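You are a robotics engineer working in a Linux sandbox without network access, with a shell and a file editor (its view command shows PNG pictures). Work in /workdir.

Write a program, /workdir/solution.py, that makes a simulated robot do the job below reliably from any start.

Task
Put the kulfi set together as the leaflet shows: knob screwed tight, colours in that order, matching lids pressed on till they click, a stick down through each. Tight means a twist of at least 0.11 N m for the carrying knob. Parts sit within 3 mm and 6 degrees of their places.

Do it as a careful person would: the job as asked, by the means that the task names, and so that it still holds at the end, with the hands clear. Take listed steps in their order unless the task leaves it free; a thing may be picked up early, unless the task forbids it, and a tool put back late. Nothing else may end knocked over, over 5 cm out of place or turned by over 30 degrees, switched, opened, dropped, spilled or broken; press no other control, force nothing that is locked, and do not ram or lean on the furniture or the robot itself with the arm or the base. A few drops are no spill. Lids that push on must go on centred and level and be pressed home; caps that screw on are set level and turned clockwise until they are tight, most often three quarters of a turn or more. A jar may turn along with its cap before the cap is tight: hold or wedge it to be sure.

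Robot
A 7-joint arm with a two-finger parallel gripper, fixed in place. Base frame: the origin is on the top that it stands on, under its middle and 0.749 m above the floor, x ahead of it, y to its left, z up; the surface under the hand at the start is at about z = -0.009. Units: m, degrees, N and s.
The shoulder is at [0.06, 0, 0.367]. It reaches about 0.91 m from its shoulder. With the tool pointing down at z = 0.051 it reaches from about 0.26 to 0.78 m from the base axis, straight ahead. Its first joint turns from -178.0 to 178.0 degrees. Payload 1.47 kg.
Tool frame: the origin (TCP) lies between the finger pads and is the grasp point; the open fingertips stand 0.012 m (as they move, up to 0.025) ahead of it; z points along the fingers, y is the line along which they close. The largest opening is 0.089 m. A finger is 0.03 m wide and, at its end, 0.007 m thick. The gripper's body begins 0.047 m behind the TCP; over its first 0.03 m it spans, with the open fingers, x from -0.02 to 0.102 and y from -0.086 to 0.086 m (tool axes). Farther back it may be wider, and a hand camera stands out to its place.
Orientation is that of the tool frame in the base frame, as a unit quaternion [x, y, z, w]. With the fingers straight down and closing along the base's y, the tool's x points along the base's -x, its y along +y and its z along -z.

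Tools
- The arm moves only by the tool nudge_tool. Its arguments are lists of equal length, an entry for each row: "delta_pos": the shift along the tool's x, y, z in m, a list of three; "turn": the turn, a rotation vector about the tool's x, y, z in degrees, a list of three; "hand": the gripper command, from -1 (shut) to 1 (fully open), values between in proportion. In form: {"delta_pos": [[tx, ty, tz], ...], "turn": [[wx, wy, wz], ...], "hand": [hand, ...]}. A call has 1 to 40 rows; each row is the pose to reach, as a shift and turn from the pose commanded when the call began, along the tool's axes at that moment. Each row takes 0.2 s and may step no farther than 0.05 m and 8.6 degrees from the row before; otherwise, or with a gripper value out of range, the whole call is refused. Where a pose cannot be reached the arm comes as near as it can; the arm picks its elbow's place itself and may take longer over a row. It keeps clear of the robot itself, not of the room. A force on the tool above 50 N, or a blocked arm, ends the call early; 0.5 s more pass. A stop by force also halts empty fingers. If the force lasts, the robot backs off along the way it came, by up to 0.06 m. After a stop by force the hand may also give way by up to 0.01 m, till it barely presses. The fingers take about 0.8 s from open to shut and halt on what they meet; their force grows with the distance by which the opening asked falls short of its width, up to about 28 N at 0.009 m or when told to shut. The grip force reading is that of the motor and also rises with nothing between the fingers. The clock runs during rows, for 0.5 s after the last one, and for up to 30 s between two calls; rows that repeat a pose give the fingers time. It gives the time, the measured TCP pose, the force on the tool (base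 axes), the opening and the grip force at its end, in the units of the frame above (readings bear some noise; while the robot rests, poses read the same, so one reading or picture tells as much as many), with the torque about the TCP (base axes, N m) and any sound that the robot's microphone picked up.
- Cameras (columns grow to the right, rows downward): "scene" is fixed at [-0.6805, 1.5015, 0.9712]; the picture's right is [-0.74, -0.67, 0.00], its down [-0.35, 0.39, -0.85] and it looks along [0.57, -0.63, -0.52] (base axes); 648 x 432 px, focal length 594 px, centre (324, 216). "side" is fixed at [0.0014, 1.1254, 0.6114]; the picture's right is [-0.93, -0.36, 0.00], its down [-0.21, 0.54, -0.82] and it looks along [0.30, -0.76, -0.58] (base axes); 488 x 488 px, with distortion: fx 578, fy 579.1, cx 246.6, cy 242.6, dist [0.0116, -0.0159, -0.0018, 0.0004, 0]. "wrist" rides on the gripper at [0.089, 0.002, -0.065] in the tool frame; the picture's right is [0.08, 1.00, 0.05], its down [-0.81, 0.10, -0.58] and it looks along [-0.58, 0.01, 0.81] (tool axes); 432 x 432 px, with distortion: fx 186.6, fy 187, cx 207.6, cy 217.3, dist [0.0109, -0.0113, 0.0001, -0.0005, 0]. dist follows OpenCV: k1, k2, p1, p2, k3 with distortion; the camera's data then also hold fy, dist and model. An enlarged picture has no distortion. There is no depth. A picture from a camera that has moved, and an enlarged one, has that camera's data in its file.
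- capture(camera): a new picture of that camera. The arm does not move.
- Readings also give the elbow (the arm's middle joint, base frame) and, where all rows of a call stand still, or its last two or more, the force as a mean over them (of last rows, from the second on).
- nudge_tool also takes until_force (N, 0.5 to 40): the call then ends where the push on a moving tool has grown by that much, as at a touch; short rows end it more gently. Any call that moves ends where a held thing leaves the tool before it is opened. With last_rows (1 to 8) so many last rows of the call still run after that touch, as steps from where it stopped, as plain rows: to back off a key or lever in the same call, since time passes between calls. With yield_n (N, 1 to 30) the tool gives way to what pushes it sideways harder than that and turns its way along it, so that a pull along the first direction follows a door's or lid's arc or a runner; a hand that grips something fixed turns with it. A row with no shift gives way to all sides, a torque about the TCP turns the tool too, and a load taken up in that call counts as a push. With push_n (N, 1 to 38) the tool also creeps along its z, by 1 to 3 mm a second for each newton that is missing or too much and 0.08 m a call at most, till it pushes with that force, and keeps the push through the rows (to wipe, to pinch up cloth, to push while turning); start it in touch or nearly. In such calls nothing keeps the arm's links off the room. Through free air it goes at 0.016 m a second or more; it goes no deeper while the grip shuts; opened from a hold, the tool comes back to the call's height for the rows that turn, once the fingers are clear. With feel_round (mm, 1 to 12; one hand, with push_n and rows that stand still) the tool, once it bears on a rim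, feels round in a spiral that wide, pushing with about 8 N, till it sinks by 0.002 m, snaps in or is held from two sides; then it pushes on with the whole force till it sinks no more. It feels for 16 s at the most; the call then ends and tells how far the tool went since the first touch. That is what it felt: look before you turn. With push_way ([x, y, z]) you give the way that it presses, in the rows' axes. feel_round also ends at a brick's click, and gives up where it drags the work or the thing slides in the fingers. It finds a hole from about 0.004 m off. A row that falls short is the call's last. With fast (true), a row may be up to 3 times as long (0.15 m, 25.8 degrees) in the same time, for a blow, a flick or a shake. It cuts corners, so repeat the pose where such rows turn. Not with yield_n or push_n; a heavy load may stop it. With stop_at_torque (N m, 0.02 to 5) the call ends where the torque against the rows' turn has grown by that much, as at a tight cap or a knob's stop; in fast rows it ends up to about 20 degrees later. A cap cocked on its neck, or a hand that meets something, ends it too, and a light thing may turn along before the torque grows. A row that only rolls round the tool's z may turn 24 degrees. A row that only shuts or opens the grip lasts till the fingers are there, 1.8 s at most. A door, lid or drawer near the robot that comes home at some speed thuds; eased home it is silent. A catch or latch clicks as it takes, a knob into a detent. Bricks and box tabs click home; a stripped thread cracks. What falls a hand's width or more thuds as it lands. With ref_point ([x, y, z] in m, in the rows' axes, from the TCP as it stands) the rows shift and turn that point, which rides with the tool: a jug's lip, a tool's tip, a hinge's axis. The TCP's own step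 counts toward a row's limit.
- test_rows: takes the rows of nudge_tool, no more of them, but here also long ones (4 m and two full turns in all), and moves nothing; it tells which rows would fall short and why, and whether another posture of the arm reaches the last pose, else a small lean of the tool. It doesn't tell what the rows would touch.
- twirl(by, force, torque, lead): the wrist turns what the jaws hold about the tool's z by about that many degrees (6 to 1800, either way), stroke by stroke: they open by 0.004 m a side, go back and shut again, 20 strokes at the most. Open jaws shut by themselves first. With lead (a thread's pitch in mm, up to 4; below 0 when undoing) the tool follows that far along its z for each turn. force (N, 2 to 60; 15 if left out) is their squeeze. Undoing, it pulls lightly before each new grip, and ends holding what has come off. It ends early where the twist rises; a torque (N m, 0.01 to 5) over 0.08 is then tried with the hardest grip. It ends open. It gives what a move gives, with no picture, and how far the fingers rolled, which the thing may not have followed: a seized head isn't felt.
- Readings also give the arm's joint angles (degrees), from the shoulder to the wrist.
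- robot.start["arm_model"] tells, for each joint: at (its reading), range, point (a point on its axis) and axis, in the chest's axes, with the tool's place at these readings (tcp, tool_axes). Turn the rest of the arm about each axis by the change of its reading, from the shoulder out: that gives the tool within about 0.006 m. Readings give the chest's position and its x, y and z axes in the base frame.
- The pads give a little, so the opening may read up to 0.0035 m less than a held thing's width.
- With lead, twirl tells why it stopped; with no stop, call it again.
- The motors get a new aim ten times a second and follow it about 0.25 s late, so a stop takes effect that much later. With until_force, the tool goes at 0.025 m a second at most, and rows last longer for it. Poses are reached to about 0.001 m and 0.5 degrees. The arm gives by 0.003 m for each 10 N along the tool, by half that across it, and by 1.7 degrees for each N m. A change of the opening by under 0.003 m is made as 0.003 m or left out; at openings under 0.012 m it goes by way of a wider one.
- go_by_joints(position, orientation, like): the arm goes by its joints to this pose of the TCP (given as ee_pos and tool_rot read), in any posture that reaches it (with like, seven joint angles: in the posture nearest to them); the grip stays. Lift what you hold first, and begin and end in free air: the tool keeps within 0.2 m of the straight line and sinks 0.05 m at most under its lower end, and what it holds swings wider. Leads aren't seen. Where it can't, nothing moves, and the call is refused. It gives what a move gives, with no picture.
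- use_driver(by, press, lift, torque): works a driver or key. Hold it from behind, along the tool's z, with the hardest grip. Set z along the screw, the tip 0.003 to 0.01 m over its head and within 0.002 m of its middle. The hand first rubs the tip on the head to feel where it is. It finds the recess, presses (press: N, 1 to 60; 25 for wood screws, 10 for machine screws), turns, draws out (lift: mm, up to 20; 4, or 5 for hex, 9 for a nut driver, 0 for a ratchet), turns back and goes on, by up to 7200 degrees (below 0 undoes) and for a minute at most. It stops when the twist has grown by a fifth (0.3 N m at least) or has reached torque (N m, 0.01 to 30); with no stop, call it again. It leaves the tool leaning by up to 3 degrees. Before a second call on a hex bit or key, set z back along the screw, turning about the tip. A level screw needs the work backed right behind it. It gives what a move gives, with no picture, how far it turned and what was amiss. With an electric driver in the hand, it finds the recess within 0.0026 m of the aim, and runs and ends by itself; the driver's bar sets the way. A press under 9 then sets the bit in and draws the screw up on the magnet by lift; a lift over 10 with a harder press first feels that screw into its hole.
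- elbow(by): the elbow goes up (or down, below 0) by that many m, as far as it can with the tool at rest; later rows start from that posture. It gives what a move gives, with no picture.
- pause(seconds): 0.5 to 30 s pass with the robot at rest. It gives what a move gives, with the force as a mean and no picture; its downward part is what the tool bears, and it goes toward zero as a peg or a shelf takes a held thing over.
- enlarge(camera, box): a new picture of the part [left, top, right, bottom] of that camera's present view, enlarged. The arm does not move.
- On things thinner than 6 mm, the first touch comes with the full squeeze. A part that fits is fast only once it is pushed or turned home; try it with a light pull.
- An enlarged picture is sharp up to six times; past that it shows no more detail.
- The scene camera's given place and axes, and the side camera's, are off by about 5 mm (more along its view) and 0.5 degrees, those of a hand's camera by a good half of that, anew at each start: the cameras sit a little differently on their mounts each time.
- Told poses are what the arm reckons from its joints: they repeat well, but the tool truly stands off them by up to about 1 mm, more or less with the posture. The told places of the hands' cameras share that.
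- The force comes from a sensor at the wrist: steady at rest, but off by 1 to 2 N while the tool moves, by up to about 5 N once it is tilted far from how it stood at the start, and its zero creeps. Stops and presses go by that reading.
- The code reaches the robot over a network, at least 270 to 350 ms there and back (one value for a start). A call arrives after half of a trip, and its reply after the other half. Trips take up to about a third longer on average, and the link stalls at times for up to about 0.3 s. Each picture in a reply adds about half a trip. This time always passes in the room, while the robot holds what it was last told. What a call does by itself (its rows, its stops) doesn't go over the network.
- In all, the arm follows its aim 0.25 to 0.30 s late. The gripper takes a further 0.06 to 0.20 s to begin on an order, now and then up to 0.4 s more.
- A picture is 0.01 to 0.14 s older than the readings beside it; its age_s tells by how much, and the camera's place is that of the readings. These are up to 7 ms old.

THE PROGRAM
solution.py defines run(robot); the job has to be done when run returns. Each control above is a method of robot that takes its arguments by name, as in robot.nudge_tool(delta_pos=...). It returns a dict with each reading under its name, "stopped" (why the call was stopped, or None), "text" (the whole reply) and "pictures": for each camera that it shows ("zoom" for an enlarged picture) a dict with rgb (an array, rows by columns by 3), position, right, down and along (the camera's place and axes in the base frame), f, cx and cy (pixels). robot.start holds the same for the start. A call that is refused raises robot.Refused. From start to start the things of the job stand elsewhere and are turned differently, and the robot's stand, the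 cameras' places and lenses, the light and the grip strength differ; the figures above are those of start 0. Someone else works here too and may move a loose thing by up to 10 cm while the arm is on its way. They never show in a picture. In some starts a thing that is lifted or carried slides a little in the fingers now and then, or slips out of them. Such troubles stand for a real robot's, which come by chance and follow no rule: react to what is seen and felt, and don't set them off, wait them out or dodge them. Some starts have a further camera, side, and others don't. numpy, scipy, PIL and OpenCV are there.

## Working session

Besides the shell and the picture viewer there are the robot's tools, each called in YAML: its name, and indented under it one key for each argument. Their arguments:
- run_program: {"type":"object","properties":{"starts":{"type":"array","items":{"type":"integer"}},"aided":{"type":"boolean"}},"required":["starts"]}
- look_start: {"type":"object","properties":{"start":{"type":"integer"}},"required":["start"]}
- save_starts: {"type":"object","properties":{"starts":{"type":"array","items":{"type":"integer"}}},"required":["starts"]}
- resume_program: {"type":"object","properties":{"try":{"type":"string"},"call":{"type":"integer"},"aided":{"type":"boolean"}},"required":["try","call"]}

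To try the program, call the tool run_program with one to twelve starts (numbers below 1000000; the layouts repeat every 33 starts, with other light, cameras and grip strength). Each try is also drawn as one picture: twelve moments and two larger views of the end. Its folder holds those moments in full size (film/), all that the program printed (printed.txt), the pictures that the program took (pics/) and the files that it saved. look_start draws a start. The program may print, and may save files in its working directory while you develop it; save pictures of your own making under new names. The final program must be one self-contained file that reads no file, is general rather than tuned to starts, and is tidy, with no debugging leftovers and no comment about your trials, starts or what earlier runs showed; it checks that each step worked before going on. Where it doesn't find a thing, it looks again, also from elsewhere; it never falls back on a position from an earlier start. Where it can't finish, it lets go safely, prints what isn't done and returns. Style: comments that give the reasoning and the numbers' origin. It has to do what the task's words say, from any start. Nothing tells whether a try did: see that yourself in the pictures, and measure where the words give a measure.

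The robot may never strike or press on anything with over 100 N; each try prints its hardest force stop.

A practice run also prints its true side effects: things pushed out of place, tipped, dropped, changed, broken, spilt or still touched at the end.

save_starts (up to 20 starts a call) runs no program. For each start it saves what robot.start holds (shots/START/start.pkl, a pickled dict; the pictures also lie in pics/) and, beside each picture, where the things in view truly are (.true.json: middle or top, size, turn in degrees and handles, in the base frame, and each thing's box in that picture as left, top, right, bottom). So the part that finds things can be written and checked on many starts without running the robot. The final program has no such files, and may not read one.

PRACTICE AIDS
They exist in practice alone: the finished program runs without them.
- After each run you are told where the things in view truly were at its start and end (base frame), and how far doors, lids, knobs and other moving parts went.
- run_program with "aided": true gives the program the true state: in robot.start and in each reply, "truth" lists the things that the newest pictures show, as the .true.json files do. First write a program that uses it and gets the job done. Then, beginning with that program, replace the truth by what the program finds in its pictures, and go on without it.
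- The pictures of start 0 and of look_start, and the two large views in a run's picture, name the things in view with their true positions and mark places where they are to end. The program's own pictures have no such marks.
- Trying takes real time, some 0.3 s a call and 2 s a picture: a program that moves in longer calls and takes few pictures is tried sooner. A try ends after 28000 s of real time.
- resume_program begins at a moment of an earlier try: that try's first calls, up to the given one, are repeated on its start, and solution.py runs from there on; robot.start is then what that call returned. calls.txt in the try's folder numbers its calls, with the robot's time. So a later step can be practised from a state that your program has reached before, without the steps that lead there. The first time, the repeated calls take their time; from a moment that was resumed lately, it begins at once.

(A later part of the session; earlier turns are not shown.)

run_program:
  starts: [1000,1001,1002,1003,1004,1005,1006,1007,1008,1009,1010,1011]

```text
start 1000: the program ran to its end; ended at 1420 s after 692 calls; force stops 0; side effects: none; picture: runs/039_start1000/film.png
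truly, at the start (base frame, m): kulfi stand middle [0.256, 0.17, 0.056], turned -97.0 degrees; yellow kulfi mould middle [0.251, 0.365, 0.046], turned 107.0 degrees; bamboo stick middle [0.367, 0.404, 0.078], turned -87.0 degrees; pink kulfi mould middle [0.179, 0.37, 0.046], turned -109.0 degrees; bamboo stick middle [0.331, 0.402, 0.078], turned -87.0 degrees; green kulfi mould middle [0.076, 0.502, 0.042], turned -45.0 degrees; bamboo stick middle [0.365, 0.451, 0.078], turned -87.0 degrees; yellow kulfi mould middle [0.278, 0.516, 0.046], turned 51.0 degrees; bamboo stick middle [0.329, 0.45, 0.078], turned -87.0 degrees; pink kulfi mould middle [0.073, 0.58, 0.042], turned -172.0 degrees; bamboo stick middle [0.368, 0.498, 0.078], turned -58.0 degrees; green kulfi mould middle [0.256, 0.423, 0.046], turned 87.0 degrees; bamboo stick middle [0.332, 0.493, 0.078], turned -75.0 degrees; carrying knob middle [0.385, 0.015, 0.013], turned 166.0 degrees; yellow mould lid middle [0.323, -0.109, 0.007], turned -134.0 degrees; pink mould lid middle [0.316, 0.01, 0.007], turned -147.0 degrees
truly, at the end (base frame, m): kulfi stand middle [0.256, 0.17, 0.056], turned -97.0 degrees; yellow kulfi mould middle [0.247, 0.103, 0.05], turned -54.0 degrees; bamboo stick middle [0.247, 0.104, 0.082], turned -78.0 degrees; pink kulfi mould middle [0.202, 0.21, 0.05], turned -24.0 degrees; bamboo stick middle [0.195, 0.145, 0.082], turned -132.0 degrees; green kulfi mould middle [0.319, 0.196, 0.05], turned 134.0 degrees; bamboo stick middle [0.311, 0.13, 0.082], turned -127.0 degrees; yellow kulfi mould middle [0.264, 0.237, 0.05], turned -26.0 degrees; bamboo stick middle [0.202, 0.21, 0.082], turned -16.0 degrees; pink kulfi mould middle [0.31, 0.13, 0.05], turned 149.0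 degrees; bamboo stick middle [0.319, 0.196, 0.082], turned -78.0 degrees; green kulfi mould middle [0.194, 0.144, 0.05], turned 116.0 degrees; bamboo stick middle [0.264, 0.237, 0.082], turned -85.0 degrees; carrying knob middle [0.256, 0.17, 0.127], turned -105.0 degrees; yellow mould lid middle [0.247, 0.103, 0.106], turned -84.0 degrees; pink mould lid middle [0.31, 0.13, 0.106], turned -108.0 degrees

start 1001: the program ran to its end; ended at 1577 s after 783 calls; force stops 0; side effects: none; picture: runs/039_start1001/film.png
truly, at the start (base frame, m): kulfi stand middle [0.294, 0.292, 0.061], turned -96.0 degrees; yellow kulfi mould middle [0.267, 0.609, 0.052], turned 115.0 degrees; bamboo stick middle [0.408, 0.511, 0.082], turned -138.0 degrees; pink kulfi mould middle [0.205, 0.446, 0.052], turned -113.0 degrees; bamboo stick middle [0.373, 0.506, 0.082], turned -77.0 degrees; green kulfi mould middle [0.099, 0.653, 0.048], turned -111.0 degrees; bamboo stick middle [0.403, 0.554, 0.082], turned -83.0 degrees; yellow kulfi mould middle [0.299, 0.445, 0.052], turned 40.0 degrees; bamboo stick middle [0.369, 0.551, 0.082], turned -85.0 degrees; pink kulfi mould middle [0.027, 0.57, 0.048], turned 15.0 degrees; bamboo stick middle [0.397, 0.6, 0.082], turned -122.0 degrees; green kulfi mould middle [0.262, 0.529, 0.052], turned -103.0 degrees; bamboo stick middle [0.366, 0.599, 0.082], turned -139.0 degrees; carrying knob middle [0.277, 0.076, 0.02], turned 176.0 degrees; yellow mould lid middle [0.384, -0.068, 0.014], turned 54.0 degrees; pink mould lid middle [0.215, -0.035, 0.014], turned 6.0 degrees
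truly, at the end (base frame, m): kulfi stand middle [0.293, 0.292, 0.061], turned -97.0 degrees; yellow kulfi mould middle [0.3, 0.356, 0.056], turned -103.0 degrees; bamboo stick middle [0.285, 0.227, 0.086], turned -149.0 degrees; pink kulfi mould middle [0.241, 0.33, 0.056], turned -54.0 degrees; bamboo stick middle [0.233, 0.266, 0.086], turned -73.0 degrees; green kulfi mould middle [0.353, 0.318, 0.056], turned 159.0 degrees; bamboo stick middle [0.345, 0.253, 0.086], turned 143.0 degrees; yellow kulfi mould middle [0.285, 0.227, 0.056], turned 11.0 degrees; bamboo stick middle [0.241, 0.331, 0.086], turned 2.0 degrees; pink kulfi mould middle [0.345, 0.253, 0.056], turned -25.0 degrees; bamboo stick middle [0.352, 0.318, 0.086], turned -128.0 degrees; green kulfi mould middle [0.233, 0.266, 0.056], turned -54.0 degrees; bamboo stick middle [0.301, 0.356, 0.086], turned -118.0 degrees; carrying knob middle [0.293, 0.292, 0.13], turned -39.0 degrees; yellow mould lid middle [0.285, 0.227, 0.109], turned 125.0 degrees; pink mould lid middle [0.345, 0.253, 0.109], turned 37.0 degrees

start 1002: the program ran to its end; ended at 1347 s after 678 calls; force stops 0; side effects: none; picture: runs/039_start1002/film.png
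truly, at the start (base frame, m): kulfi stand middle [0.298, -0.367, 0.059], turned 135.0 degrees; green kulfi mould middle [0.741, -0.239, 0.046], turned 7.0 degrees; bamboo stick middle [0.599, -0.5, 0.08], turned -14.0 degrees; yellow kulfi mould middle [0.477, -0.378, 0.05], turned 168.0 degrees; bamboo stick middle [0.596, -0.529, 0.08], turned -6.0 degrees; pink kulfi mould middle [0.515, -0.294, 0.05], turned 112.0 degrees; bamboo stick middle [0.556, -0.49, 0.08], turned -6.0 degrees; green kulfi mould middle [0.643, -0.344, 0.05], turned 115.0 degrees; bamboo stick middle [0.552, -0.524, 0.08], turned -6.0 degrees; yellow kulfi mould middle [0.629, -0.433, 0.05], turned -108.0 degrees; bamboo stick middle [0.512, -0.486, 0.08], turned -6.0 degrees; pink kulfi mould middle [0.581, -0.385, 0.05], turned -162.0 degrees; bamboo stick middle [0.508, -0.519, 0.08], turned -6.0 degrees; carrying knob middle [-0.087, -0.27, 0.019], turned 138.0 degrees; green mould lid middle [-0.079, -0.175, 0.013], turned -39.0 degrees; yellow mould lid middle [-0.062, -0.343, 0.013], turned -163.0 degrees
truly, at the end (base frame, m): kulfi stand middle [0.298, -0.367, 0.059], turned 135.0 degrees; green kulfi mould middle [0.359, -0.351, 0.054], turned 177.0 degrees; bamboo stick middle [0.281, -0.428, 0.083], turned -3.0 degrees; yellow kulfi mould middle [0.315, -0.307, 0.054], turned -74.0 degrees; bamboo stick middle [0.342, -0.411, 0.083], turned 120.0 degrees; pink kulfi mould middle [0.254, -0.322, 0.054], turned 111.0 degrees; bamboo stick middle [0.236, -0.383, 0.083], turned -36.0 degrees; green kulfi mould middle [0.237, -0.383, 0.054], turned 40.0 degrees; bamboo stick middle [0.359, -0.351, 0.083], turned 116.0 degrees; yellow kulfi mould middle [0.281, -0.428,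 0.054], turned 3.0 degrees; bamboo stick middle [0.254, -0.323, 0.083], turned -53.0 degrees; pink kulfi mould middle [0.342, -0.411, 0.054], turned -132.0 degrees; bamboo stick middle [0.315, -0.308, 0.083], turned -5.0 degrees; carrying knob middle [0.298, -0.367, 0.126], turned -172.0 degrees; green mould lid middle [0.359, -0.351, 0.105], turned 5.0 degrees; yellow mould lid middle [0.315, -0.307, 0.105], turned -108.0 degrees

start 1003: the program ran to its end; ended at 1375 s after 696 calls; force stops 0; side effects: none; picture: runs/039_start1003/film.png
truly, at the start (base frame, m): kulfi stand middle [0.308, 0.062, 0.061], turned -84.0 degrees; yellow kulfi mould middle [0.165, 0.24, 0.051], turned 70.0 degrees; bamboo stick middle [0.363, 0.271, 0.083], turned -95.0 degrees; pink kulfi mould middle [0.285, 0.232, 0.051], turned -135.0 degrees; bamboo stick middle [0.327, 0.274, 0.083], turned -81.0 degrees; green kulfi mould middle [0.18, 0.382, 0.051], turned 150.0 degrees; bamboo stick middle [0.367, 0.316, 0.083], turned -113.0 degrees; yellow kulfi mould middle [0.255, 0.391, 0.051], turned -54.0 degrees; bamboo stick middle [0.326, 0.323, 0.083], turned -95.0 degrees; pink kulfi mould middle [0.106, 0.373, 0.047], turned 13.0 degrees; bamboo stick middle [0.371, 0.368, 0.083], turned -74.0 degrees; green kulfi mould middle [0.257, 0.33, 0.051], turned -72.0 degrees; bamboo stick middle [0.334, 0.37, 0.083], turned -95.0 degrees; carrying knob middle [0.314, -0.327, 0.018], turned 36.0 degrees; yellow mould lid middle [0.27, -0.156, 0.011], turned 72.0 degrees; pink mould lid middle [0.218, -0.235, 0.011], turned -175.0 degrees
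truly, at the end (base frame, m): kulfi stand middle [0.308, 0.062, 0.061], turned -84.0 degrees; yellow kulfi mould middle [0.314, -0.007, 0.056], turned -51.0 degrees; bamboo stick middle [0.246, 0.091, 0.088], turned -108.0 degrees; pink kulfi mould middle [0.245, 0.09, 0.056], turned 145.0 degrees; bamboo stick middle [0.252, 0.022, 0.088], turned 111.0 degrees; green kulfi mould middle [0.365, 0.102, 0.056], turned 131.0 degrees; bamboo stick middle [0.302, 0.13, 0.088], turned 88.0 degrees; yellow kulfi mould middle [0.302, 0.13, 0.056], turned -104.0 degrees; bamboo stick middle [0.313, -0.007, 0.088], turned -15.0 degrees; pink kulfi mould middle [0.371, 0.034, 0.056], turned -27.0 degrees; bamboo stick middle [0.365, 0.101, 0.088], turned -102.0 degrees; green kulfi mould middle [0.253, 0.022, 0.056], turned -60.0 degrees; bamboo stick middle [0.372, 0.035, 0.088], turned -144.0 degrees; carrying knob middle [0.308, 0.062, 0.134], turned -173.0 degrees; yellow mould lid middle [0.302, 0.13, 0.112], turned 122.0 degrees; pink mould lid middle [0.371, 0.034, 0.112], turned -66.0 degrees

start 1004: the program ran to its end; ended at 1349 s after 679 calls; force stops 0; side effects: none; picture: runs/039_start1004/film.png
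truly, at the start (base frame, m): kulfi stand middle [0.331, 0.062, 0.06], turned -107.0 degrees; green kulfi mould middle [0.296, 0.337, 0.049], turned 18.0 degrees; bamboo stick middle [0.422, 0.264, 0.082], turned -126.0 degrees; pink kulfi mould middle [0.297, 0.411, 0.049], turned 82.0 degrees; bamboo stick middle [0.384, 0.258, 0.082], turned -81.0 degrees; yellow kulfi mould middle [0.186, 0.375, 0.049], turned 133.0 degrees; bamboo stick middle [0.418, 0.311, 0.082], turned -54.0 degrees; green kulfi mould middle [0.315, 0.21, 0.049], turned 75.0 degrees; bamboo stick middle [0.376, 0.306, 0.082], turned -81.0 degrees; pink kulfi mould middle [0.081, 0.32, 0.046], turned 42.0 degrees; bamboo stick middle [0.407, 0.358, 0.082], turned -77.0 degrees; yellow kulfi mould middle [0.205, 0.227, 0.049], turned -74.0 degrees; bamboo stick middle [0.371, 0.356, 0.082], turned -81.0 degrees; green mould lid middle [0.339, -0.202, 0.009], turned 111.0 degrees; pink mould lid middle [0.308, -0.261, 0.009], turned -118.0 degrees; yellow mould lid middle [0.221, -0.11, 0.009], turned 5.0 degrees
truly, at the end (base frame, m): kulfi stand middle [0.331, 0.063, 0.06], turned -107.0 degrees; green kulfi mould middle [0.351, 0.128, 0.054], turned 168.0 degrees; bamboo stick middle [0.31, -0.003, 0.087], turned 144.0 degrees; pink kulfi mould middle [0.377, 0.013, 0.054], turned 42.0 degrees; bamboo stick middle [0.263, 0.048, 0.087], turned -110.0 degrees; yellow kulfi mould middle [0.399, 0.078, 0.054], turned 72.0 degrees; bamboo stick middle [0.377, 0.014, 0.087], turned -105.0 degrees; green kulfi mould middle [0.311, -0.003, 0.054], turned -45.0 degrees; bamboo stick middle [0.285, 0.114, 0.087], turned -41.0 degrees; pink kulfi mould middle [0.284, 0.113, 0.054], turned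 -98.0 degrees; bamboo stick middle [0.398, 0.079, 0.087], turned -136.0 degrees; yellow kulfi mould middle [0.263, 0.048, 0.054], turned -124.0 degrees; bamboo stick middle [0.351, 0.129, 0.087], turned 59.0 degrees; carrying knob middle [0.331, 0.063, 0.133], turned 156.0 degrees; green mould lid middle [0.311, -0.003, 0.111], turned 112.0 degrees; pink mould lid middle [0.377, 0.013, 0.111], turned -81.0 degrees

start 1005: the program ran to its end; ended at 1448 s after 731 calls; force stops 0; side effects: none; picture: runs/039_start1005/film.png
truly, at the start (base frame, m): kulfi stand middle [0.281, 0.042, 0.054], turned -118.0 degrees; green kulfi mould middle [0.399, 0.351, 0.045], turned 127.0 degrees; bamboo stick middle [0.44, 0.222, 0.075], turned -117.0 degrees; pink kulfi mould middle [0.276, 0.331, 0.045], turned 0.0 degrees; bamboo stick middle [0.409, 0.238, 0.075], turned -117.0 degrees; yellow kulfi mould middle [0.354, 0.277, 0.045], turned -39.0 degrees; bamboo stick middle [0.461, 0.264, 0.075], turned -117.0 degrees; green kulfi mould middle [0.362, 0.191, 0.045], turned -6.0 degrees; bamboo stick middle [0.432, 0.275, 0.075], turned -157.0 degrees; pink kulfi mould middle [0.237, 0.431, 0.041], turned -3.0 degrees; bamboo stick middle [0.482, 0.305, 0.075], turned -124.0 degrees; yellow kulfi mould middle [0.272, 0.226, 0.045], turned -146.0 degrees; bamboo stick middle [0.456, 0.321, 0.075], turned -63.0 degrees; carrying knob middle [0.305, -0.329, 0.013], turned -159.0 degrees; green mould lid middle [0.162, -0.163, 0.007], turned 154.0 degrees; pink mould lid middle [0.211, -0.277, 0.007], turned -99.0 degrees
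truly, at the end (base frame, m): kulfi stand middle [0.281, 0.041, 0.054], turned -119.0 degrees; green kulfi mould middle [0.312, 0.097, 0.049], turned 18.0 degrees; bamboo stick middle [0.249, -0.015, 0.08], turned -136.0 degrees; pink kulfi mould middle [0.247, 0.097, 0.049], turned 100.0 degrees; bamboo stick middle [0.216, 0.04, 0.08], turned -142.0 degrees; yellow kulfi mould middle [0.346, 0.042, 0.049], turned -99.0 degrees; bamboo stick middle [0.314, -0.016, 0.08], turned -101.0 degrees; green kulfi mould middle [0.248, -0.016, 0.049], turned -47.0 degrees; bamboo stick middle [0.247, 0.097, 0.08], turned -137.0 degrees; pink kulfi mould middle [0.314, -0.015, 0.049], turned -141.0 degrees; bamboo stick middle [0.347, 0.042, 0.08], turned -162.0 degrees; yellow kulfi mould middle [0.216, 0.04, 0.049], turned -16.0 degrees; bamboo stick middle [0.313, 0.097, 0.08], turned -94.0 degrees; carrying knob middle [0.281, 0.041, 0.124], turned -178.0 degrees; green mould lid middle [0.312, 0.097, 0.103], turned -137.0 degrees; pink mould lid middle [0.247, 0.097, 0.103], turned -9.0 degrees

start 1006: the program ran to its end; ended at 1329 s after 668 calls; force stops 0; side effects: none; picture: runs/039_start1006/film.png
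truly, at the start (base frame, m): kulfi stand middle [0.281, 0.184, 0.063], turned -85.0 degrees; yellow kulfi mould middle [0.191, 0.378, 0.054], turned -141.0 degrees; bamboo stick middle [0.354, 0.429, 0.085], turned -118.0 degrees; green kulfi mould middle [0.136, 0.536, 0.054], turned -126.0 degrees; bamboo stick middle [0.321, 0.425, 0.085], turned -92.0 degrees; pink kulfi mould middle [0.236, 0.476, 0.054], turned 111.0 degrees; bamboo stick middle [0.35, 0.474, 0.085], turned -44.0 degrees; yellow kulfi mould middle [0.229, 0.553, 0.054], turned 29.0 degrees; bamboo stick middle [0.318, 0.474, 0.085], turned -74.0 degrees; green kulfi mould middle [0.18, 0.437, 0.054], turned -53.0 degrees; bamboo stick middle [0.347, 0.521, 0.085], turned -47.0 degrees; pink kulfi mould middle [0.275, 0.386, 0.054], turned -59.0 degrees; bamboo stick middle [0.31, 0.519, 0.085], turned -86.0 degrees; carrying knob middle [0.356, 0.019, 0.022], turned 128.0 degrees; yellow mould lid middle [0.179, -0.015, 0.015], turned 153.0 degrees; green mould lid middle [0.261, -0.12, 0.015], turned -177.0 degrees
truly, at the end (base frame, m): kulfi stand middle [0.281, 0.183, 0.063], turned -85.0 degrees; yellow kulfi mould middle [0.287, 0.116, 0.058], turned 8.0 degrees; bamboo stick middle [0.287, 0.117, 0.09], turned -168.0 degrees; green kulfi mould middle [0.342, 0.155, 0.058], turned -158.0 degrees; bamboo stick middle [0.227, 0.145, 0.09], turned -107.0 degrees; pink kulfi mould middle [0.336, 0.222, 0.058], turned -69.0 degrees; bamboo stick middle [0.342, 0.155, 0.09], turned -74.0 degrees; yellow kulfi mould middle [0.275, 0.251, 0.058], turned 10.0 degrees; bamboo stick middle [0.221, 0.212, 0.09], turned 157.0 degrees; green kulfi mould middle [0.221, 0.212, 0.058], turned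 105.0 degrees; bamboo stick middle [0.337, 0.221, 0.09], turned -68.0 degrees; pink kulfi mould middle [0.227, 0.145, 0.058], turned 97.0 degrees; bamboo stick middle [0.275, 0.251, 0.09], turned -112.0 degrees; carrying knob middle [0.281, 0.183, 0.135], turned 179.0 degrees; yellow mould lid middle [0.275, 0.251, 0.113], turned -154.0 degrees; green mould lid middle [0.221, 0.212, 0.113], turned -98.0 degrees

start 1007: the program ran to its end; ended at 1485 s after 752 calls; force stops 0; side effects: none; picture: runs/039_start1007/film.png
truly, at the start (base frame, m): kulfi stand middle [0.318, 0.249, 0.056], turned -67.0 degrees; pink kulfi mould middle [0.251, 0.438, 0.048], turned 117.0 degrees; bamboo stick middle [0.381, 0.484, 0.075], turned -86.0 degrees; yellow kulfi mould middle [0.195, 0.417, 0.048], turned 65.0 degrees; bamboo stick middle [0.349, 0.485, 0.075], turned -86.0 degrees; green kulfi mould middle [0.006, 0.493, 0.043], turned -125.0 degrees; bamboo stick middle [0.373, 0.525, 0.075], turned -58.0 degrees; pink kulfi mould middle [0.156, 0.52, 0.048], turned 90.0 degrees; bamboo stick middle [0.346, 0.527, 0.075], turned -86.0 degrees; yellow kulfi mould middle [0.271, 0.583, 0.048], turned -59.0 degrees; bamboo stick middle [0.372, 0.567, 0.075], turned -71.0 degrees; green kulfi mould middle [0.243, 0.494, 0.048], turned -26.0 degrees; bamboo stick middle [0.343, 0.565, 0.075], turned -86.0 degrees; carrying knob middle [0.246, 0.086, 0.019], turned 78.0 degrees; pink mould lid middle [0.26, -0.014, 0.013], turned 111.0 degrees; yellow mould lid middle [0.411, -0.056, 0.013], turned 23.0 degrees
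truly, at the end (base frame, m): kulfi stand middle [0.318, 0.249, 0.056], turned -68.0 degrees; pink kulfi mould middle [0.34, 0.193, 0.051], turned 27.0 degrees; bamboo stick middle [0.26, 0.257, 0.079], turned -97.0 degrees; yellow kulfi mould middle [0.259, 0.257, 0.051], turned 96.0 degrees; bamboo stick middle [0.282, 0.202, 0.079], turned -107.0 degrees; green kulfi mould middle [0.282, 0.202, 0.051], turned -154.0 degrees; bamboo stick middle [0.296, 0.305, 0.079], turned -66.0 degrees; pink kulfi mould middle [0.295, 0.305, 0.051], turned 41.0 degrees; bamboo stick middle [0.341, 0.193, 0.079], turned -116.0 degrees; yellow kulfi mould middle [0.377, 0.241, 0.051], turned -80.0 degrees; bamboo stick middle [0.354, 0.295, 0.079], turned -49.0 degrees; green kulfi mould middle [0.355, 0.296, 0.051], turned -59.0 degrees; bamboo stick middle [0.378, 0.241, 0.079], turned -97.0 degrees; carrying knob middle [0.318, 0.249, 0.119], turned 25.0 degrees; pink mould lid middle [0.295, 0.305, 0.1], turned 151.0 degrees; yellow mould lid middle [0.259, 0.257, 0.1], turned 85.0 degrees

start 1008: the program ran to its end; ended at 1389 s after 738 calls; force stops 0; side effects: none; picture: runs/039_start1008/film.png
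truly, at the start (base frame, m): kulfi stand middle [0.247, 0.345, 0.053], turned -55.0 degrees; green kulfi mould middle [0.084, 0.686, 0.04], turned -64.0 degrees; bamboo stick middle [0.347, 0.618, 0.073], turned -70.0 degrees; pink kulfi mould middle [0.253, 0.716, 0.044], turned -68.0 degrees; bamboo stick middle [0.315, 0.614, 0.073], turned -96.0 degrees; yellow kulfi mould middle [0.227, 0.639, 0.044], turned -151.0 degrees; bamboo stick middle [0.339, 0.662, 0.073], turned -85.0 degrees; green kulfi mould middle [0.149, 0.559, 0.044], turned -171.0 degrees; bamboo stick middle [0.306, 0.659, 0.073], turned -85.0 degrees; pink kulfi mould middle [-0.041, 0.709, 0.04], turned -175.0 degrees; bamboo stick middle [0.34, 0.704, 0.073], turned -53.0 degrees; yellow kulfi mould middle [0.258, 0.545, 0.044], turned 68.0 degrees; bamboo stick middle [0.305, 0.703, 0.073], turned -128.0 degrees; carrying knob middle [0.374, 0.084, 0.014], turned 138.0 degrees; green mould lid middle [0.373, 0.02, 0.008], turned 38.0 degrees; pink mould lid middle [0.347, 0.166, 0.008], turned 70.0 degrees
truly, at the end (base frame, m): kulfi stand middle [0.247, 0.345, 0.053], turned -55.0 degrees; green kulfi mould middle [0.212, 0.395, 0.048], turned -94.0 degrees; bamboo stick middle [0.186, 0.34, 0.077], turned -20.0 degrees; pink kulfi mould middle [0.308, 0.35, 0.048], turned 112.0 degrees; bamboo stick middle [0.221, 0.289, 0.077], turned -102.0 degrees; yellow kulfi mould middle [0.272, 0.4, 0.048], turned 138.0 degrees; bamboo stick middle [0.211, 0.395, 0.077], turned 134.0 degrees; green kulfi mould middle [0.282, 0.294, 0.048], turned 159.0 degrees; bamboo stick middle [0.281, 0.294, 0.077], turned 88.0 degrees; pink kulfi mould middle [0.186, 0.34, 0.048], turned 118.0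 degrees; bamboo stick middle [0.272, 0.4, 0.077], turned -34.0 degrees; yellow kulfi mould middle [0.22, 0.289, 0.048], turned 105.0 degrees; bamboo stick middle [0.307, 0.35, 0.077], turned -172.0 degrees; carrying knob middle [0.247, 0.345, 0.118], turned -135.0 degrees; green mould lid middle [0.282, 0.294, 0.099], turned 79.0 degrees; pink mould lid middle [0.186, 0.34, 0.099], turned 120.0 degrees

start 1009: the program ran to its end; ended at 1322 s after 705 calls; force stops 0; side effects: none; picture: runs/039_start1009/film.png
truly, at the start (base frame, m): kulfi stand middle [0.285, 0.168, 0.059], turned -100.0 degrees; green kulfi mould middle [0.267, 0.429, 0.051], turned -90.0 degrees; bamboo stick middle [0.404, 0.382, 0.08], turned -38.0 degrees; yellow kulfi mould middle [0.183, 0.368, 0.051], turned -8.0 degrees; bamboo stick middle [0.373, 0.372, 0.08], turned -40.0 degrees; pink kulfi mould middle [0.271, 0.339, 0.051], turned 12.0 degrees; bamboo stick middle [0.39, 0.424, 0.08], turned -74.0 degrees; green kulfi mould middle [0.299, 0.519, 0.051], turned 21.0 degrees; bamboo stick middle [0.363, 0.415, 0.08], turned -59.0 degrees; yellow kulfi mould middle [0.188, 0.528, 0.051], turned -152.0 degrees; bamboo stick middle [0.382, 0.466, 0.08], turned -63.0 degrees; pink kulfi mould middle [0.046, 0.424, 0.047], turned -67.0 degrees; bamboo stick middle [0.348, 0.456, 0.08], turned -37.0 degrees; carrying knob middle [0.15, -0.098, 0.021], turned -121.0 degrees; green mould lid middle [0.264, -0.103, 0.015], turned -52.0 degrees; yellow mould lid middle [0.177, -0.022, 0.015], turned -10.0 degrees
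truly, at the end (base frame, m): kulfi stand middle [0.285, 0.168, 0.059], turned -100.0 degrees; green kulfi mould middle [0.267, 0.429, 0.051], turned -90.0 degrees; bamboo stick middle [0.404, 0.382, 0.08], turned -38.0 degrees; yellow kulfi mould middle [0.183, 0.368, 0.051], turned -8.0 degrees; bamboo stick middle [0.373, 0.372, 0.08], turned -40.0 degrees; pink kulfi mould middle [0.271, 0.339, 0.051], turned 12.0 degrees; bamboo stick middle [0.39, 0.424, 0.08], turned -74.0 degrees; green kulfi mould middle [0.299, 0.519, 0.051], turned 21.0 degrees; bamboo stick middle [0.363, 0.415, 0.08], turned -59.0 degrees; yellow kulfi mould middle [0.188, 0.528, 0.051], turned -152.0 degrees; bamboo stick middle [0.382, 0.466, 0.08], turned -63.0 degrees; pink kulfi mould middle [0.046, 0.424, 0.047], turned -67.0 degrees; bamboo stick middle [0.348, 0.456, 0.08], turned -37.0 degrees; carrying knob middle [0.15, -0.098, 0.021], turned -121.0 degrees; green mould lid middle [0.264, -0.103, 0.015], turned -52.0 degrees; yellow mould lid middle [0.177, -0.022, 0.015], turned -10.0 degrees
Stopped: the hand finds no way to the black knob.  Not fitted: 1 x knob, 6 x mould, 6 x lid, 6 x stick

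start 1010: the program ran to its end; ended at 1578 s after 797 calls; force stops 0; side effects: none; picture: runs/039_start1010/film.png
truly, at the start (base frame, m): kulfi stand middle [0.248, 0.107, 0.064], turned -84.0 degrees; pink kulfi mould middle [0.252, 0.265, 0.053], turned 133.0 degrees; bamboo stick middle [0.334, 0.34, 0.086], turned -61.0 degrees; green kulfi mould middle [0.133, 0.259, 0.053], turned -47.0 degrees; bamboo stick middle [0.296, 0.333, 0.086], turned -77.0 degrees; yellow kulfi mould middle [0.187, 0.35, 0.053], turned -52.0 degrees; bamboo stick middle [0.321, 0.39, 0.086], turned -77.0 degrees; pink kulfi mould middle [0.019, 0.363, 0.05], turned -49.0 degrees; bamboo stick middle [0.29, 0.38, 0.086], turned -89.0 degrees; green kulfi mould middle [0.181, 0.444, 0.053], turned -112.0 degrees; bamboo stick middle [0.314, 0.437, 0.086], turned -40.0 degrees; yellow kulfi mould middle [0.095, 0.414, 0.053], turned 128.0 degrees; bamboo stick middle [0.278, 0.428, 0.086], turned -78.0 degrees; carrying knob middle [0.28, -0.069, 0.02], turned -48.0 degrees; pink mould lid middle [0.38, -0.15, 0.013], turned 150.0 degrees; green mould lid middle [0.209, -0.116, 0.013], turned 1.0 degrees
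truly, at the end (base frame, m): kulfi stand middle [0.248, 0.107, 0.064], turned -84.0 degrees; pink kulfi mould middle [0.255, 0.038, 0.058], turned 84.0 degrees; bamboo stick middle [0.186, 0.135, 0.091], turned -82.0 degrees; green kulfi mould middle [0.186, 0.136, 0.058], turned -148.0 degrees; bamboo stick middle [0.192, 0.067, 0.091], turned -85.0 degrees; yellow kulfi mould middle [0.192, 0.068, 0.058], turned 55.0 degrees; bamboo stick middle [0.241, 0.176, 0.091], turned -129.0 degrees; pink kulfi mould middle [0.241, 0.175, 0.058], turned -117.0 degrees; bamboo stick middle [0.254, 0.038, 0.091], turned 20.0 degrees; green kulfi mould middle [0.311, 0.079, 0.058], turned 104.0 degrees; bamboo stick middle [0.304, 0.148, 0.091], turned -75.0 degrees; yellow kulfi mould middle [0.304, 0.148, 0.058], turned -72.0 degrees; bamboo stick middle [0.311, 0.079, 0.091], turned -87.0 degrees; carrying knob middle [0.248, 0.107, 0.137], turned 62.0 degrees; pink mould lid middle [0.255, 0.038, 0.115], turned -169.0 degrees; green mould lid middle [0.311, 0.079, 0.115], turned 26.0 degrees

start 1011: the program ran to its end; ended at 1381 s after 682 calls; force stops 0; side effects: none; picture: runs/039_start1011/film.png
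truly, at the start (base frame, m): kulfi stand middle [0.389, -0.135, 0.057], turned -164.0 degrees; pink kulfi mould middle [0.597, 0.077, 0.047], turned 178.0 degrees; bamboo stick middle [0.682, -0.049, 0.078], turned 27.0 degrees; yellow kulfi mould middle [0.598, 0.006, 0.047], turned 81.0 degrees; bamboo stick middle [0.703, -0.083, 0.078], turned 74.0 degrees; green kulfi mould middle [0.476, 0.047, 0.047], turned 30.0 degrees; bamboo stick middle [0.639, -0.07, 0.078], turned 41.0 degrees; pink kulfi mould middle [0.512, 0.2, 0.043], turned 117.0 degrees; bamboo stick middle [0.66, -0.104, 0.078], turned 70.0 degrees; yellow kulfi mould middle [0.656, 0.042, 0.047], turned 160.0 degrees; bamboo stick middle [0.597, -0.092, 0.078], turned 33.0 degrees; green kulfi mould middle [0.538, -0.03, 0.047], turned -104.0 degrees; bamboo stick middle [0.614, -0.124, 0.078], turned 27.0 degrees; carrying knob middle [0.265, -0.269, 0.014], turned -89.0 degrees; pink mould lid middle [0.266, -0.345, 0.007], turned 45.0 degrees; yellow mould lid middle [0.146, -0.275, 0.007], turned -3.0 degrees
truly, at the end (base frame, m): kulfi stand middle [0.389, -0.135, 0.057], turned -164.0 degrees; pink kulfi mould middle [0.454, -0.116, 0.051], turned 107.0 degrees; bamboo stick middle [0.455, -0.117, 0.083], turned 7.0 degrees; yellow kulfi mould middle [0.406, -0.069, 0.051], turned 120.0 degrees; bamboo stick middle [0.436, -0.182, 0.083], turned 74.0 degrees; green kulfi mould middle [0.34, -0.087, 0.051], turned -50.0 degrees; bamboo stick middle [0.406, -0.069, 0.083], turned 41.0 degrees; pink kulfi mould middle [0.324, -0.153, 0.051], turned 49.0 degrees; bamboo stick middle [0.373, -0.201, 0.083], turned 36.0 degrees; yellow kulfi mould middle [0.372, -0.2, 0.051], turned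 152.0 degrees; bamboo stick middle [0.341, -0.087, 0.083], turned 38.0 degrees; green kulfi mould middle [0.437, -0.182, 0.051], turned -35.0 degrees; bamboo stick middle [0.325, -0.154, 0.083], turned 18.0 degrees; carrying knob middle [0.389, -0.135, 0.128], turned 97.0 degrees; pink mould lid middle [0.454, -0.116, 0.107], turned 64.0 degrees; yellow mould lid middle [0.372, -0.2, 0.107], turned -114.0 degrees
```

```bash
cd /workdir; cat src/g_*.py
```

```text
# ------------------------------------------------------------------------------------- planning

CRUISE = 0.21           # the hand and its load travel above this; the sticks reach 0.175 m
TRAY_RIM = 0.016
FINGER_ROOM = 0.010     # the fingers open this much wider than the part
PAD_HALF = 0.015        # half a finger's width
YAWS = np.arange(-180.0, 180, 10)
FALLEN_YAWS = np.array([0.0, 25, -25, 180, 155, -155])      # about its axis; the table allows no more
LEANS = np.arange(-30.0, 21, 5)             # with more, the fingers hide the seat from the camera
FALLEN_LEANS = np.arange(-130.0, 131, 5)    # a lying part has to be taken across its axis


def hand_boxes(gap):
    """Boxes (box, axis, low or high) in the tool frame that hold the hand, from pictures of it."""
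    g = gap / MM / 2
    # From and to, in mm: x, y, and the height over the fingertips.
    finger = [(-15, 15, g, g + 7.5, 0, 42), (-8, 8, g, g + 15, 11, 42), (-15, 15, g, g + 28, 42, 52),
              (-15, 15, g, g + 39, 52, 63), (-15, 15, g, g + 50, 63, 90)]
    body = [(-28, 28, -54, 54, 66, 100), (-39, 39, -54, 54, 100, 300), (-62, -36, -20, 20, 100, 150)]
    camera = [(70, 112, -14, 14, 76, 115), (35, 80, -14, 14, 105, 160)]
    boxes = MM * np.concatenate([finger, np.multiply(finger, (1, 1, -1, -1, 1, 1)), body, camera]).reshape(-1, 3, 2)
    boxes[:, 2] = finger_reach(gap) - boxes[:, 2]
    return np.sort(boxes)


def hand_corners(gap):
    return np.array([corner for box in hand_boxes(gap) for corner in itertools.product(*box)])


def placed(points, pos, rot):
    """Points of the tool frame in the base frame, for one pose or many."""
    return pos[..., None, :] + points @ inverse(rot)


def hand_room(pos, rot, gap, points):
    """How far the hand stays from these points, up to 0.02 m."""
    boxes = hand_boxes(gap).astype(np.float32)
    corners = placed(hand_corners(gap), pos, rot).reshape(-1, 3)
    points = points[np.all((points > corners.min(axis=0) - 0.02) & (points < corners.max(axis=0) + 0.02), axis=-1)]
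    local = ((points - pos[..., None, :]) @ rot).astype(np.float32)
    near = np.all((local > boxes[..., 0].min(axis=0) - 0.02) & (local < boxes[..., 1].max(axis=0) + 0.02), axis=-1)
    room, local = np.full(near.shape, 0.02), local[near]
    room[near] = np.min([np.maximum(low - local, local - high).max(axis=-1) for low, high in inverse(boxes)], axis=0)
    return room.min(axis=-1, initial=0.02)


def grip_pose(part, yaw, lean):
    """The TCP and tool axes at which the pads hold `part`, for one yaw and lean or many.

    The lean counts from the part's axis, and the yaw for a lying part from that axis's heading.
    """
    handling, waist = HANDLING[part.shape], part.waist
    rot = swing(UP, part.axis) @ tool_axes(yaw + part.lying * heading(part.axis), lean)
    x, z = rot[..., 0], rot[..., 2]
    # The pads have to stay over a floor: what the part rests on, or 2 mm over a lid's top.  Where
    # there is little room, leaning pads take the waist so near their lower corners that they cover it.
    if part.shape is LID:
        normal, room = part.axis, MM * handling.depth
    else:
        normal, room = UP, waist[2] - part.bottom - ((part.width + FINGER_ROOM) / 2 + 0.007) * abs(rot[..., 2, 1:2])
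    side, down = (x @ normal)[..., None], np.maximum(-z @ normal, 1e-3)[..., None]
    inset = np.minimum(PAD_HALF, room / 2 / np.maximum(abs(side), 1e-3))
    depth = np.minimum(MM * handling.depth, (room - inset * abs(side)) / down)
    return waist + np.sign(side) * (PAD_HALF - inset) * x + (depth - finger_reach(part.width)) * z, rot


@dataclass
class Route:
    """The hand's way down to a part or a seat."""
    part: Thing             # as it stands at the bottom
    grip: np.ndarray        # the TCP there,
    hover: np.ndarray       # where it looks from,
    gate: np.ndarray        # and at cruising height
    rot: np.ndarray
    joints: np.ndarray      # at the gate
    yaw: float
    lean: float
    cost: float

    @property
    def has_view(self):
        return LEANS[0] - 3 < self.lean < LEANS[-1] + 3


class Routes:
    """The routes to one place, by yaw, lean and family of postures, and what each costs."""

    def __init__(self, planner, part, leans, setting):
        self.part, handling = part, HANDLING[part.shape]
        self.yaws, self.leans = FALLEN_YAWS if part.lying else YAWS, np.array(leans)
        grip, self.rot = grip_pose(part, self.yaws[:, None], self.leans)
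        back = -self.rot[..., 2]
        if setting:     # from 65 mm over its mouth, the part leaves the seat in sight
            hover = grip + MM * (handling.entry + 65) * UP
        else:           # low parts are lifted along the fingers, which leads away from the plate
            hover = grip + MM * handling.lift * (back if part.lying or part.shape in (KNOB, LID) else UP)
        # At cruising height the arm reaches less far out.
        out = level(hover - SHOULDER)
        gate = hover + (np.clip(norm(out), 0, 0.66) - norm(out))[..., None] * unit(out)
        lowest = placed(hand_corners(part.width), 0 * grip, self.rot)[..., 2].min(axis=-1)
        gate[..., 2] = np.maximum(CRUISE + np.maximum(norm(grip - part.foot), -lowest), hover[..., 2])
        self.places = np.array([grip, hover, gate])

        strains, joints = easiest(self.places, self.rot)
        self.joints = joints[2]
        self.cost = strains.max(axis=0) + effort(joints[:-1], joints[1:]).sum(axis=0) + 0.6 * abs(WRIST_SIDE)
        wrist = forward(np.nan_to_num(joints[:2]))[2][-1]       # its housing is 0.06 m in radius
        self.cost += UNFIT * ((wrist[..., 2] < 0.17) | (planner.scene.room(wrist) < 0.07)).any(axis=0)
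        room = np.min([planner.room(grip + share * (hover - grip), self.rot, part) for share in (0, 0.4, 1)], axis=0)
        # Pads that lean by over 20 degrees would hold a lying stick by their very corners.
        tilt, limit = angle_between(back, UP), 105 if setting else 21 if part.lying and part.shape is STICK else 55
        self.cost += (4 * np.maximum(1 - room / 0.012, 0) ** 2 + tilt / 20 + UNFIT * ((room < 0) | (tilt > limit)))[..., None]
        for route in planner.failed:
            alike = (norm(grip - route.grip) < 0.02) & (angle_between(self.rot[..., 1], route.rot[:, 1]) < 22)
            self.cost[alike & (abs(self.leans - route.lean) < 25), family(route.joints)] += 3

    def cheapest(self):
        yaw, lean, kin = np.unravel_index(self.cost.argmin(), self.cost.shape)
        return Route(self.part, *self.places[:, yaw, lean], self.rot[yaw, lean], self.joints[yaw, lean, kin],
                     self.yaws[yaw], self.leans[lean], self.cost.min())


class Planner:
    """Chooses how the hand comes at the parts."""

    def __init__(self, scene, arm):
        self.scene, self.arm = scene, arm
        self.failed = []        # routes that did not work; others are preferred to them

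    def room(self, pos, rot, part):
        """How far the hand stays from everything but `part`, when it is opened for that part."""
        gap = part.width + FINGER_ROOM
        points = np.concatenate([self.scene.obstacles(part), ROBOT_EDGES])
        things = hand_room(pos, rot, gap, points[points[:, 2] > part.waist[2] - 3 * MM] if part.lying else points)
        corners = placed(hand_corners(gap), pos, rot)
        trays = corners[..., hand_corners(gap)[:, 2] < 0, 2] - self.scene.table - TRAY_RIM       # all but the tips
        fixtures = np.minimum(self.scene.room(corners) - 0.01, robot_room(corners))
        return np.min([things, trays.min(axis=-1), fixtures.min(axis=-1)], axis=0)

    def route(self, poses, leans, setting=False, goals=None, roll=None):
        """The easiest route to a part in any of these poses, or for `setting` it down so.

        A part keeps its lean in the fingers, so with `goals` the lean has to suit one of those poses
        too, and the wrist had best turn over before the part is taken.  With `roll`, the last joint
        is to stand near that angle.
        """
        options = [Routes(self, pose, leans, setting) for pose in poses]
        for routes in options:
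            routes.cost += effort(self.arm.joints, routes.joints)
            if goals is not None:
                onward = np.full((len(leans), FAMILIES), UNFIT)
                for goal in goals:
                    onward = np.minimum(onward, Routes(self, goal, leans, True).cost.min(axis=0))
                routes.cost += (onward[:, None] + 3 * abs(WRIST_SIDE[:, None] - WRIST_SIDE)).min(axis=-1)
            if roll is not None:
                routes.cost += np.nan_to_num((routes.joints[..., 6] - roll) / 20) ** 2
        route = min((routes.cheapest() for routes in options), key=lambda route: route.cost)
        if route.cost >= UNFIT:
            raise Setback(f"the hand finds no way to the {route.part.name}")
        return route
```

```bash
cd /workdir; cat src/b_*.py
```

```text
# ----------------------------------------------------------------------------------- kinematics

# The links of robot.start["arm_model"] with every joint turned back to zero.  The joints then turn
# about z and y by turns.
SHOULDER = np.array([0.06, 0, 0.367])
UPPER_ARM = np.array([0.0525, 0, 0.293])
FOREARM = np.array([-0.0775, 0, 0.3425])
WRIST_TO_TCP = np.array([-0.076, 0, 0.247])
JOINT_LOW = np.array([-175, -116, -175, -3, -175, -95, -175])
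JOINT_HIGH = np.array([175, 118, 175, 181, 175, 178, 175])

# The robot's own stand, triangulated from the fixed cameras: a plate with a pole on it.
PLATE_LOW, PLATE_HIGH = np.array([-0.14, -0.135, -1]), np.array([0.138, 0.215, 0.1])
POLE = np.array([-0.101, 0.166, 0])
COLUMN_RADIUS = 0.063
PLATE_CORNERS = np.array([(-0.14, -0.135, 0.1), (0.138, -0.135, 0.1), (0.138, 0.215, 0.1), (-0.14, 0.215, 0.1)])
ROBOT_EDGES = np.concatenate(
    [*np.linspace(PLATE_CORNERS, np.roll(PLATE_CORNERS, 1, axis=0), 30)]
    + [level(SHOULDER) + z * UP + COLUMN_RADIUS * toward(np.arange(-150, 151, 15)) for z in np.arange(0.12, 0.43, 0.03)])

# The wrist stands 76 mm beside the tool's axis.  Usually it is on the shoulder's side (family 0),
# and the folded elbow then keeps an upright tool 0.215 m from the first joint.  With the wrist
# turned to the far side the tool comes in to 0.14 m.  Families 1 to 4 are those postures, by the
# signs of joints 5 and 2.  Straight moves stay within a family.
FAMILIES = 5
WRIST_SIDE = np.array([0, 1, 1, -1, -1])
UNFIT = 1000.0      # the cost of what cannot be done


def forward(joints):
    """For joint angles (..., 7): the TCP, the tool's axes, and the places of the elbow, of its
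    housing (70 mm to one side) and of the wrist."""
    q = np.moveaxis(joints, -1, 0)
    upper = about("z", q[0]) @ about("y", q[1]) @ about("z", q[2])
    fore = upper @ about("y", q[3])
    hand = fore @ about("z", q[4]) @ about("y", q[5])
    elbow = SHOULDER + upper @ UPPER_ARM
    wrist = elbow + fore @ FOREARM
    limbs = np.stack([elbow, elbow - 0.07 * upper[..., 1], wrist])
    return wrist + hand @ WRIST_TO_TCP, hand @ about("z", q[6] + 180), limbs


def postures(pos, rot):
    """Joint angles (..., n, 7) that reach the poses, NaN where there are none.

    The last joint is tried in steps.  That fixes the wrist's centre; its distance from the shoulder
    gives the elbow's angle, its direction joints 5 and 6, and the shoulder makes up the rest.
    """
    def pitch(v):
        return np.degrees(np.arctan2(v[..., 0], v[..., 2]))

    q7 = np.arange(-170.0, 171, 10)
    wrist = rot[..., None, :, :] @ about("z", 180 - q7)
    centre = apply(inverse(wrist), pos[..., None, :] - SHOULDER) - WRIST_TO_TCP
    a, b = norm(UPPER_ARM), norm(FOREARM)
    with np.errstate(invalid="ignore"):
        bend = np.degrees(np.arccos((dot(centre, centre) - a * a - b * b) / (2 * a * b)))
        q4 = bend + pitch(UPPER_ARM) - pitch(FOREARM)
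        span = about("y", -q4) @ UPPER_ARM + FOREARM
        twist = np.degrees(np.arcsin(-centre[..., 1] / span[..., 0]))
    found = []
    for q5 in (twist, wrap(180 - twist)):
        q6 = wrap(pitch(apply(about("z", -q5), span)) - pitch(centre))
        upper = wrist @ about("y", -q6) @ about("z", -q5) @ about("y", -q4)
        for sign in (1, -1):
            q1, q3 = heading(sign * upper[..., 2]), heading(sign * upper[..., 2, :] * [-1, 1, 1])
            q2 = sign * angle_between(upper[..., 2], UP)
            found.append(np.stack([q1, q2, q3, q4, q5, q6, q7 + 0 * q4], axis=-1))
    return np.concatenate(found, axis=-2)


def family(joints):
    return np.where(abs(joints[..., 4]) <= 90, 0, 1 + (joints[..., 1] > 0) + 2 * (joints[..., 4] < 0))


def robot_room(points):
    """How far points are from the robot's plate, pole and column."""
    plate = np.maximum(PLATE_LOW - points, points - PLATE_HIGH).max(axis=-1)
    column = np.maximum(norm(level(points - SHOULDER)) - COLUMN_RADIUS, points[..., 2] - 0.43)
    return np.min([plate, column, norm(level(points) - POLE) - 0.04], axis=0)


def arm_room(joints):
    """How far the elbow, the forearm and the wrist stay from the pole, and the hand from the shoulder."""
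    pos, rot, limbs = forward(joints)
    forearm = np.linspace(limbs[0], limbs[-1], 7)[1:-1]
    housing = SHOULDER + 0.055 * toward(joints[..., 0] + 90)
    hand = pos - 0.08 * rot[..., 2] - housing
    return np.min([norm(level(limbs) - POLE).min(axis=0) - 0.115, norm(level(forearm) - POLE).min(axis=0) - 0.09,
                   np.maximum(norm(level(hand)), hand[..., 2]) - 0.155], axis=0)


def strain(joints):
    """How awkward postures are: near the joints' ends, twisted, or with the elbow hanging low."""
    spare = np.minimum(joints - JOINT_LOW, JOINT_HIGH - joints)
    spare[..., 3] = np.minimum(spare[..., 3], joints[..., 3] - 30)      # the elbow is straight at 23
    cost = np.sum(np.maximum(1 - spare / 30, 0) ** 3, axis=-1) * 4
    cost += np.sin(np.radians(joints[..., 4])) ** 2
    cost += np.maximum(abs(joints[..., 1]) - 60, 0) / 40
    room = arm_room(joints)
    cost += np.maximum(1 - room / 0.04, 0)
    usual = family(joints) == 0
    cost += usual * np.maximum(abs(joints[..., 2]) - 90, 0) / 30
    possible = (spare.min(axis=-1) > 3) & (room > 0) & (~usual | (abs(joints[..., 2]) < 120) & (joints[..., 5] > 0))
    possible &= abs(joints[..., 0] + joints[..., 2]) < 180      # the pole bars the way round the back
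    return np.where(possible, cost, UNFIT)


def easiest(pos, rot):
    """For each family, the strain (..., FAMILIES) and the joint angles of its easiest posture."""
    joints = postures(pos, rot)
    member = family(joints)[..., None, :] == np.arange(FAMILIES)[:, None]
    cost = np.where(member, strain(joints)[..., None, :], UNFIT)
    return cost.min(axis=-1), np.take_along_axis(joints, cost.argmin(axis=-1)[..., None], axis=-2)


def effort(start, goal):
    """What a change of posture costs; turning the wrist to its other side is a wide swing."""
    turned = abs(WRIST_SIDE[family(start)] - WRIST_SIDE[family(goal)])
    return np.nan_to_num(abs(goal - start) @ [1, 0, 1, 0, 0, 0, 0.2]) / 400 + 0.7 * turned


# ------------------------------------------------------------------------------------------ arm

FULL_GAP = 0.089


def finger_reach(gap):
    """How far the fingertips stand ahead of the TCP.  They swing on 52 mm links, which gives the
    stated 0.012 m when open and 0.025 m at the most."""
    return 0.025 - 0.052 + np.sqrt(0.052 ** 2 - (gap / 2 - 0.01) ** 2)


class Arm:
    """Moves the robot in the base frame and keeps its latest readings."""

    def __init__(self, robot):
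        self.robot = robot
        self.held_width = None      # the opening at which a part is held
        self.heard = ""
        self.read(robot.start)
        self.gap = self.opening     # the opening asked
        self.aim, self.aim_rot = self.pos, self.rot     # the pose asked, from which rows count

    def read(self, reply):
        self.pos = np.array(reply["ee_pos"])
        self.rot = Rotation.from_quat(reply["tool_rot"]).as_matrix()
        self.joints = np.array(reply["joint angles"])
        self.force = np.array(reply.get("mean force", reply["force"]))
        self.moment = np.array(reply["moment"])
        self.opening = reply["finger_gap"]
        self.heard += str(reply.get("heard", ""))

    def check_hold(self, stop=None):
        if self.held_width and (self.opening < self.held_width - 2 * MM or "left the tool" in str(stop)):
            self.held_width = None
            raise Slipped("it slipped out of the fingers")

    def rows(self, shifts, turns):
        hand = float(np.clip(2 * self.gap / FULL_GAP - 1, -1, 1))
        return dict(delta_pos=np.asarray(shifts, float).tolist(),
                    turn=np.asarray(turns, float).tolist(), hand=[hand] * len(shifts))

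    def nudge(self, shift, turn, count, still=0, **options):
        """Shift and turn in the tool's axes.  Tells whether a stop asked for in `options` came."""
        share = np.minimum(np.arange(1, count + still + 1) / count, 1)[:, None]
        start, way = self.aim, self.aim_rot @ shift
        reply = self.robot.nudge_tool(**self.rows(share * shift, share * turn), **options)
        self.read(reply)
        stop = reply["stopped"] or ""
        short = "out of reach" in reply["text"]
        if "row's line" in stop:
            self.aim = start + unit(way) * dot(self.pos - start, unit(way))
        elif stop or short:
            self.aim, self.aim_rot = self.pos, self.rot
        else:
            self.aim = start + way
            self.aim_rot = self.aim_rot @ Rotation.from_rotvec(turn, degrees=True).as_matrix()
        self.check_hold(stop)
        if short or stop and "asked" not in stop:
            raise Setback(stop or "the arm fell short of a pose")
        return bool(stop)

    def move(self, pos, rot=None, step=0.04, still=0, **options):
        """Go in a straight line, `step` per row, and stand there for `still` rows."""
        shift = (pos - self.aim) @ self.aim_rot
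        turn = np.zeros(3) if rot is None else rotation_vector(self.aim_rot.T @ rot)
        count = int(np.clip(np.ceil(max(norm(shift) / step, norm(turn) / 8)), 1, 40 - still))
        return self.nudge(shift, turn, count, still, **options)

    def feel(self, pos, rot=None, force=3.0, step=0.001):
        """Go slowly toward `pos`; tells whether the tool met something on the way."""
        return self.move(pos, rot, step, until_force=force)

    def roll(self, angle, step=20, advance=0.0, still=0, **options):
        """Turn about the tool's z, clockwise as the hand sees it, `step` per row."""
        return self.nudge(advance * UP, angle * UP, int(abs(angle) / step) + 1, still, **options)

    def set_gap(self, gap):
        self.gap, self.held_width = gap, None
        self.move(self.aim, still=1)

    def rest(self):
        """Let the arm's swaying die down, so that pictures and readings agree."""
        self.read(self.robot.pause(seconds=0.5))
        self.check_hold()

    def reaches(self, places, rot):
        """Whether straight moves through these places are within reach from the present posture."""
        turns = [rotation_vector(self.aim_rot.T @ rot)] * len(places)
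        reply = self.robot.test_rows(**self.rows((np.array(places) - self.aim) @ self.aim_rot, turns))
        return "fall short" not in reply["text"]

    def swing_to(self, joints, halvings=6):
        """Go straight in joint space, in pieces that go_by_joints takes; tells whether it took them all."""
        path, rots, _ = forward(np.linspace(self.joints, joints, 13))
        reply = None
        if norm(path - np.linspace(path[0], path[-1], 13)).max() < 0.12:
            with contextlib.suppress(self.robot.Refused):
                reply = self.robot.go_by_joints(position=path[-1].tolist(), like=joints.tolist(),
                                                orientation=Rotation.from_matrix(rots[-1]).as_quat().tolist())
        if reply is None:
            return halvings > 0 and all(self.swing_to(end, halvings - 1) for end in ((self.joints + joints) / 2, joints))
        self.read(reply)
        self.aim, self.aim_rot = (self.pos, self.rot) if reply["stopped"] else (path[-1], rots[-1])
        self.check_hold(reply["stopped"])
        if reply["stopped"]:
            raise Setback(reply["stopped"])
        return True

    def detour(self, goal, outline, room):
        """The postures by which to get to `goal`: that alone where the direct way is clear.

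        `outline` are points of the hand and its load in the tool frame; `room` gives the clearance
        of points in the base frame.
        """
        share = np.linspace(0, 1, 9)[:, None, None]
        offsets = np.random.default_rng(0).normal(size=(400, 7)) * np.linspace(0, 25, 400)[:, None]
        vias = np.clip((self.joints + goal) / 2 + offsets, JOINT_LOW + 3, JOINT_HIGH - 3)
        paths = np.concatenate([self.joints + share * (vias - self.joints), vias + share * (goal - vias)])
        pos, rot, _ = forward(paths)
        clear = np.minimum(room(pos[..., None, :] + outline @ inverse(rot)).min(axis=-1), arm_room(paths) - 0.015)
        lack = np.maximum(min(0, clear[0, 0] - 0.005, clear[-1, 0] - 0.005) - clear.min(axis=0), 0)
        best = np.argmin(50 * lack + norm(np.diff(pos, axis=0)).sum(axis=0) + norm(offsets) / 100)
        return [vias[best], goal] if lack[0] > lack[best] else [goal]

    def travel(self, goal, outline, room):
        """Go through free air to the posture `goal`."""
        legs = [goal]
        if WRIST_SIDE[family(self.joints)] != WRIST_SIDE[family(goal)]:
            # The wrist turns over with the hand in line with the forearm.  Drawn back and raised, the
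            # hand then stays within 0.4 m of the shoulder; facing left, the elbow misses the pole.
            facing = np.clip(heading(self.pos - SHOULDER), 15, 80)
            legs = [np.array([facing, -70, 0, 150, q[4], 0, q[6]]) for q in (self.joints, goal)] + legs
        passed = []
        for leg in legs:
            for joints in self.detour(leg, outline, room):
                passed.append(self.joints)
                if not self.swing_to(joints):
                    for joints in reversed(passed):     # from a dead end, other ways are barred too
                        self.swing_to(joints)
                    raise Setback("the arm finds no way there")
```

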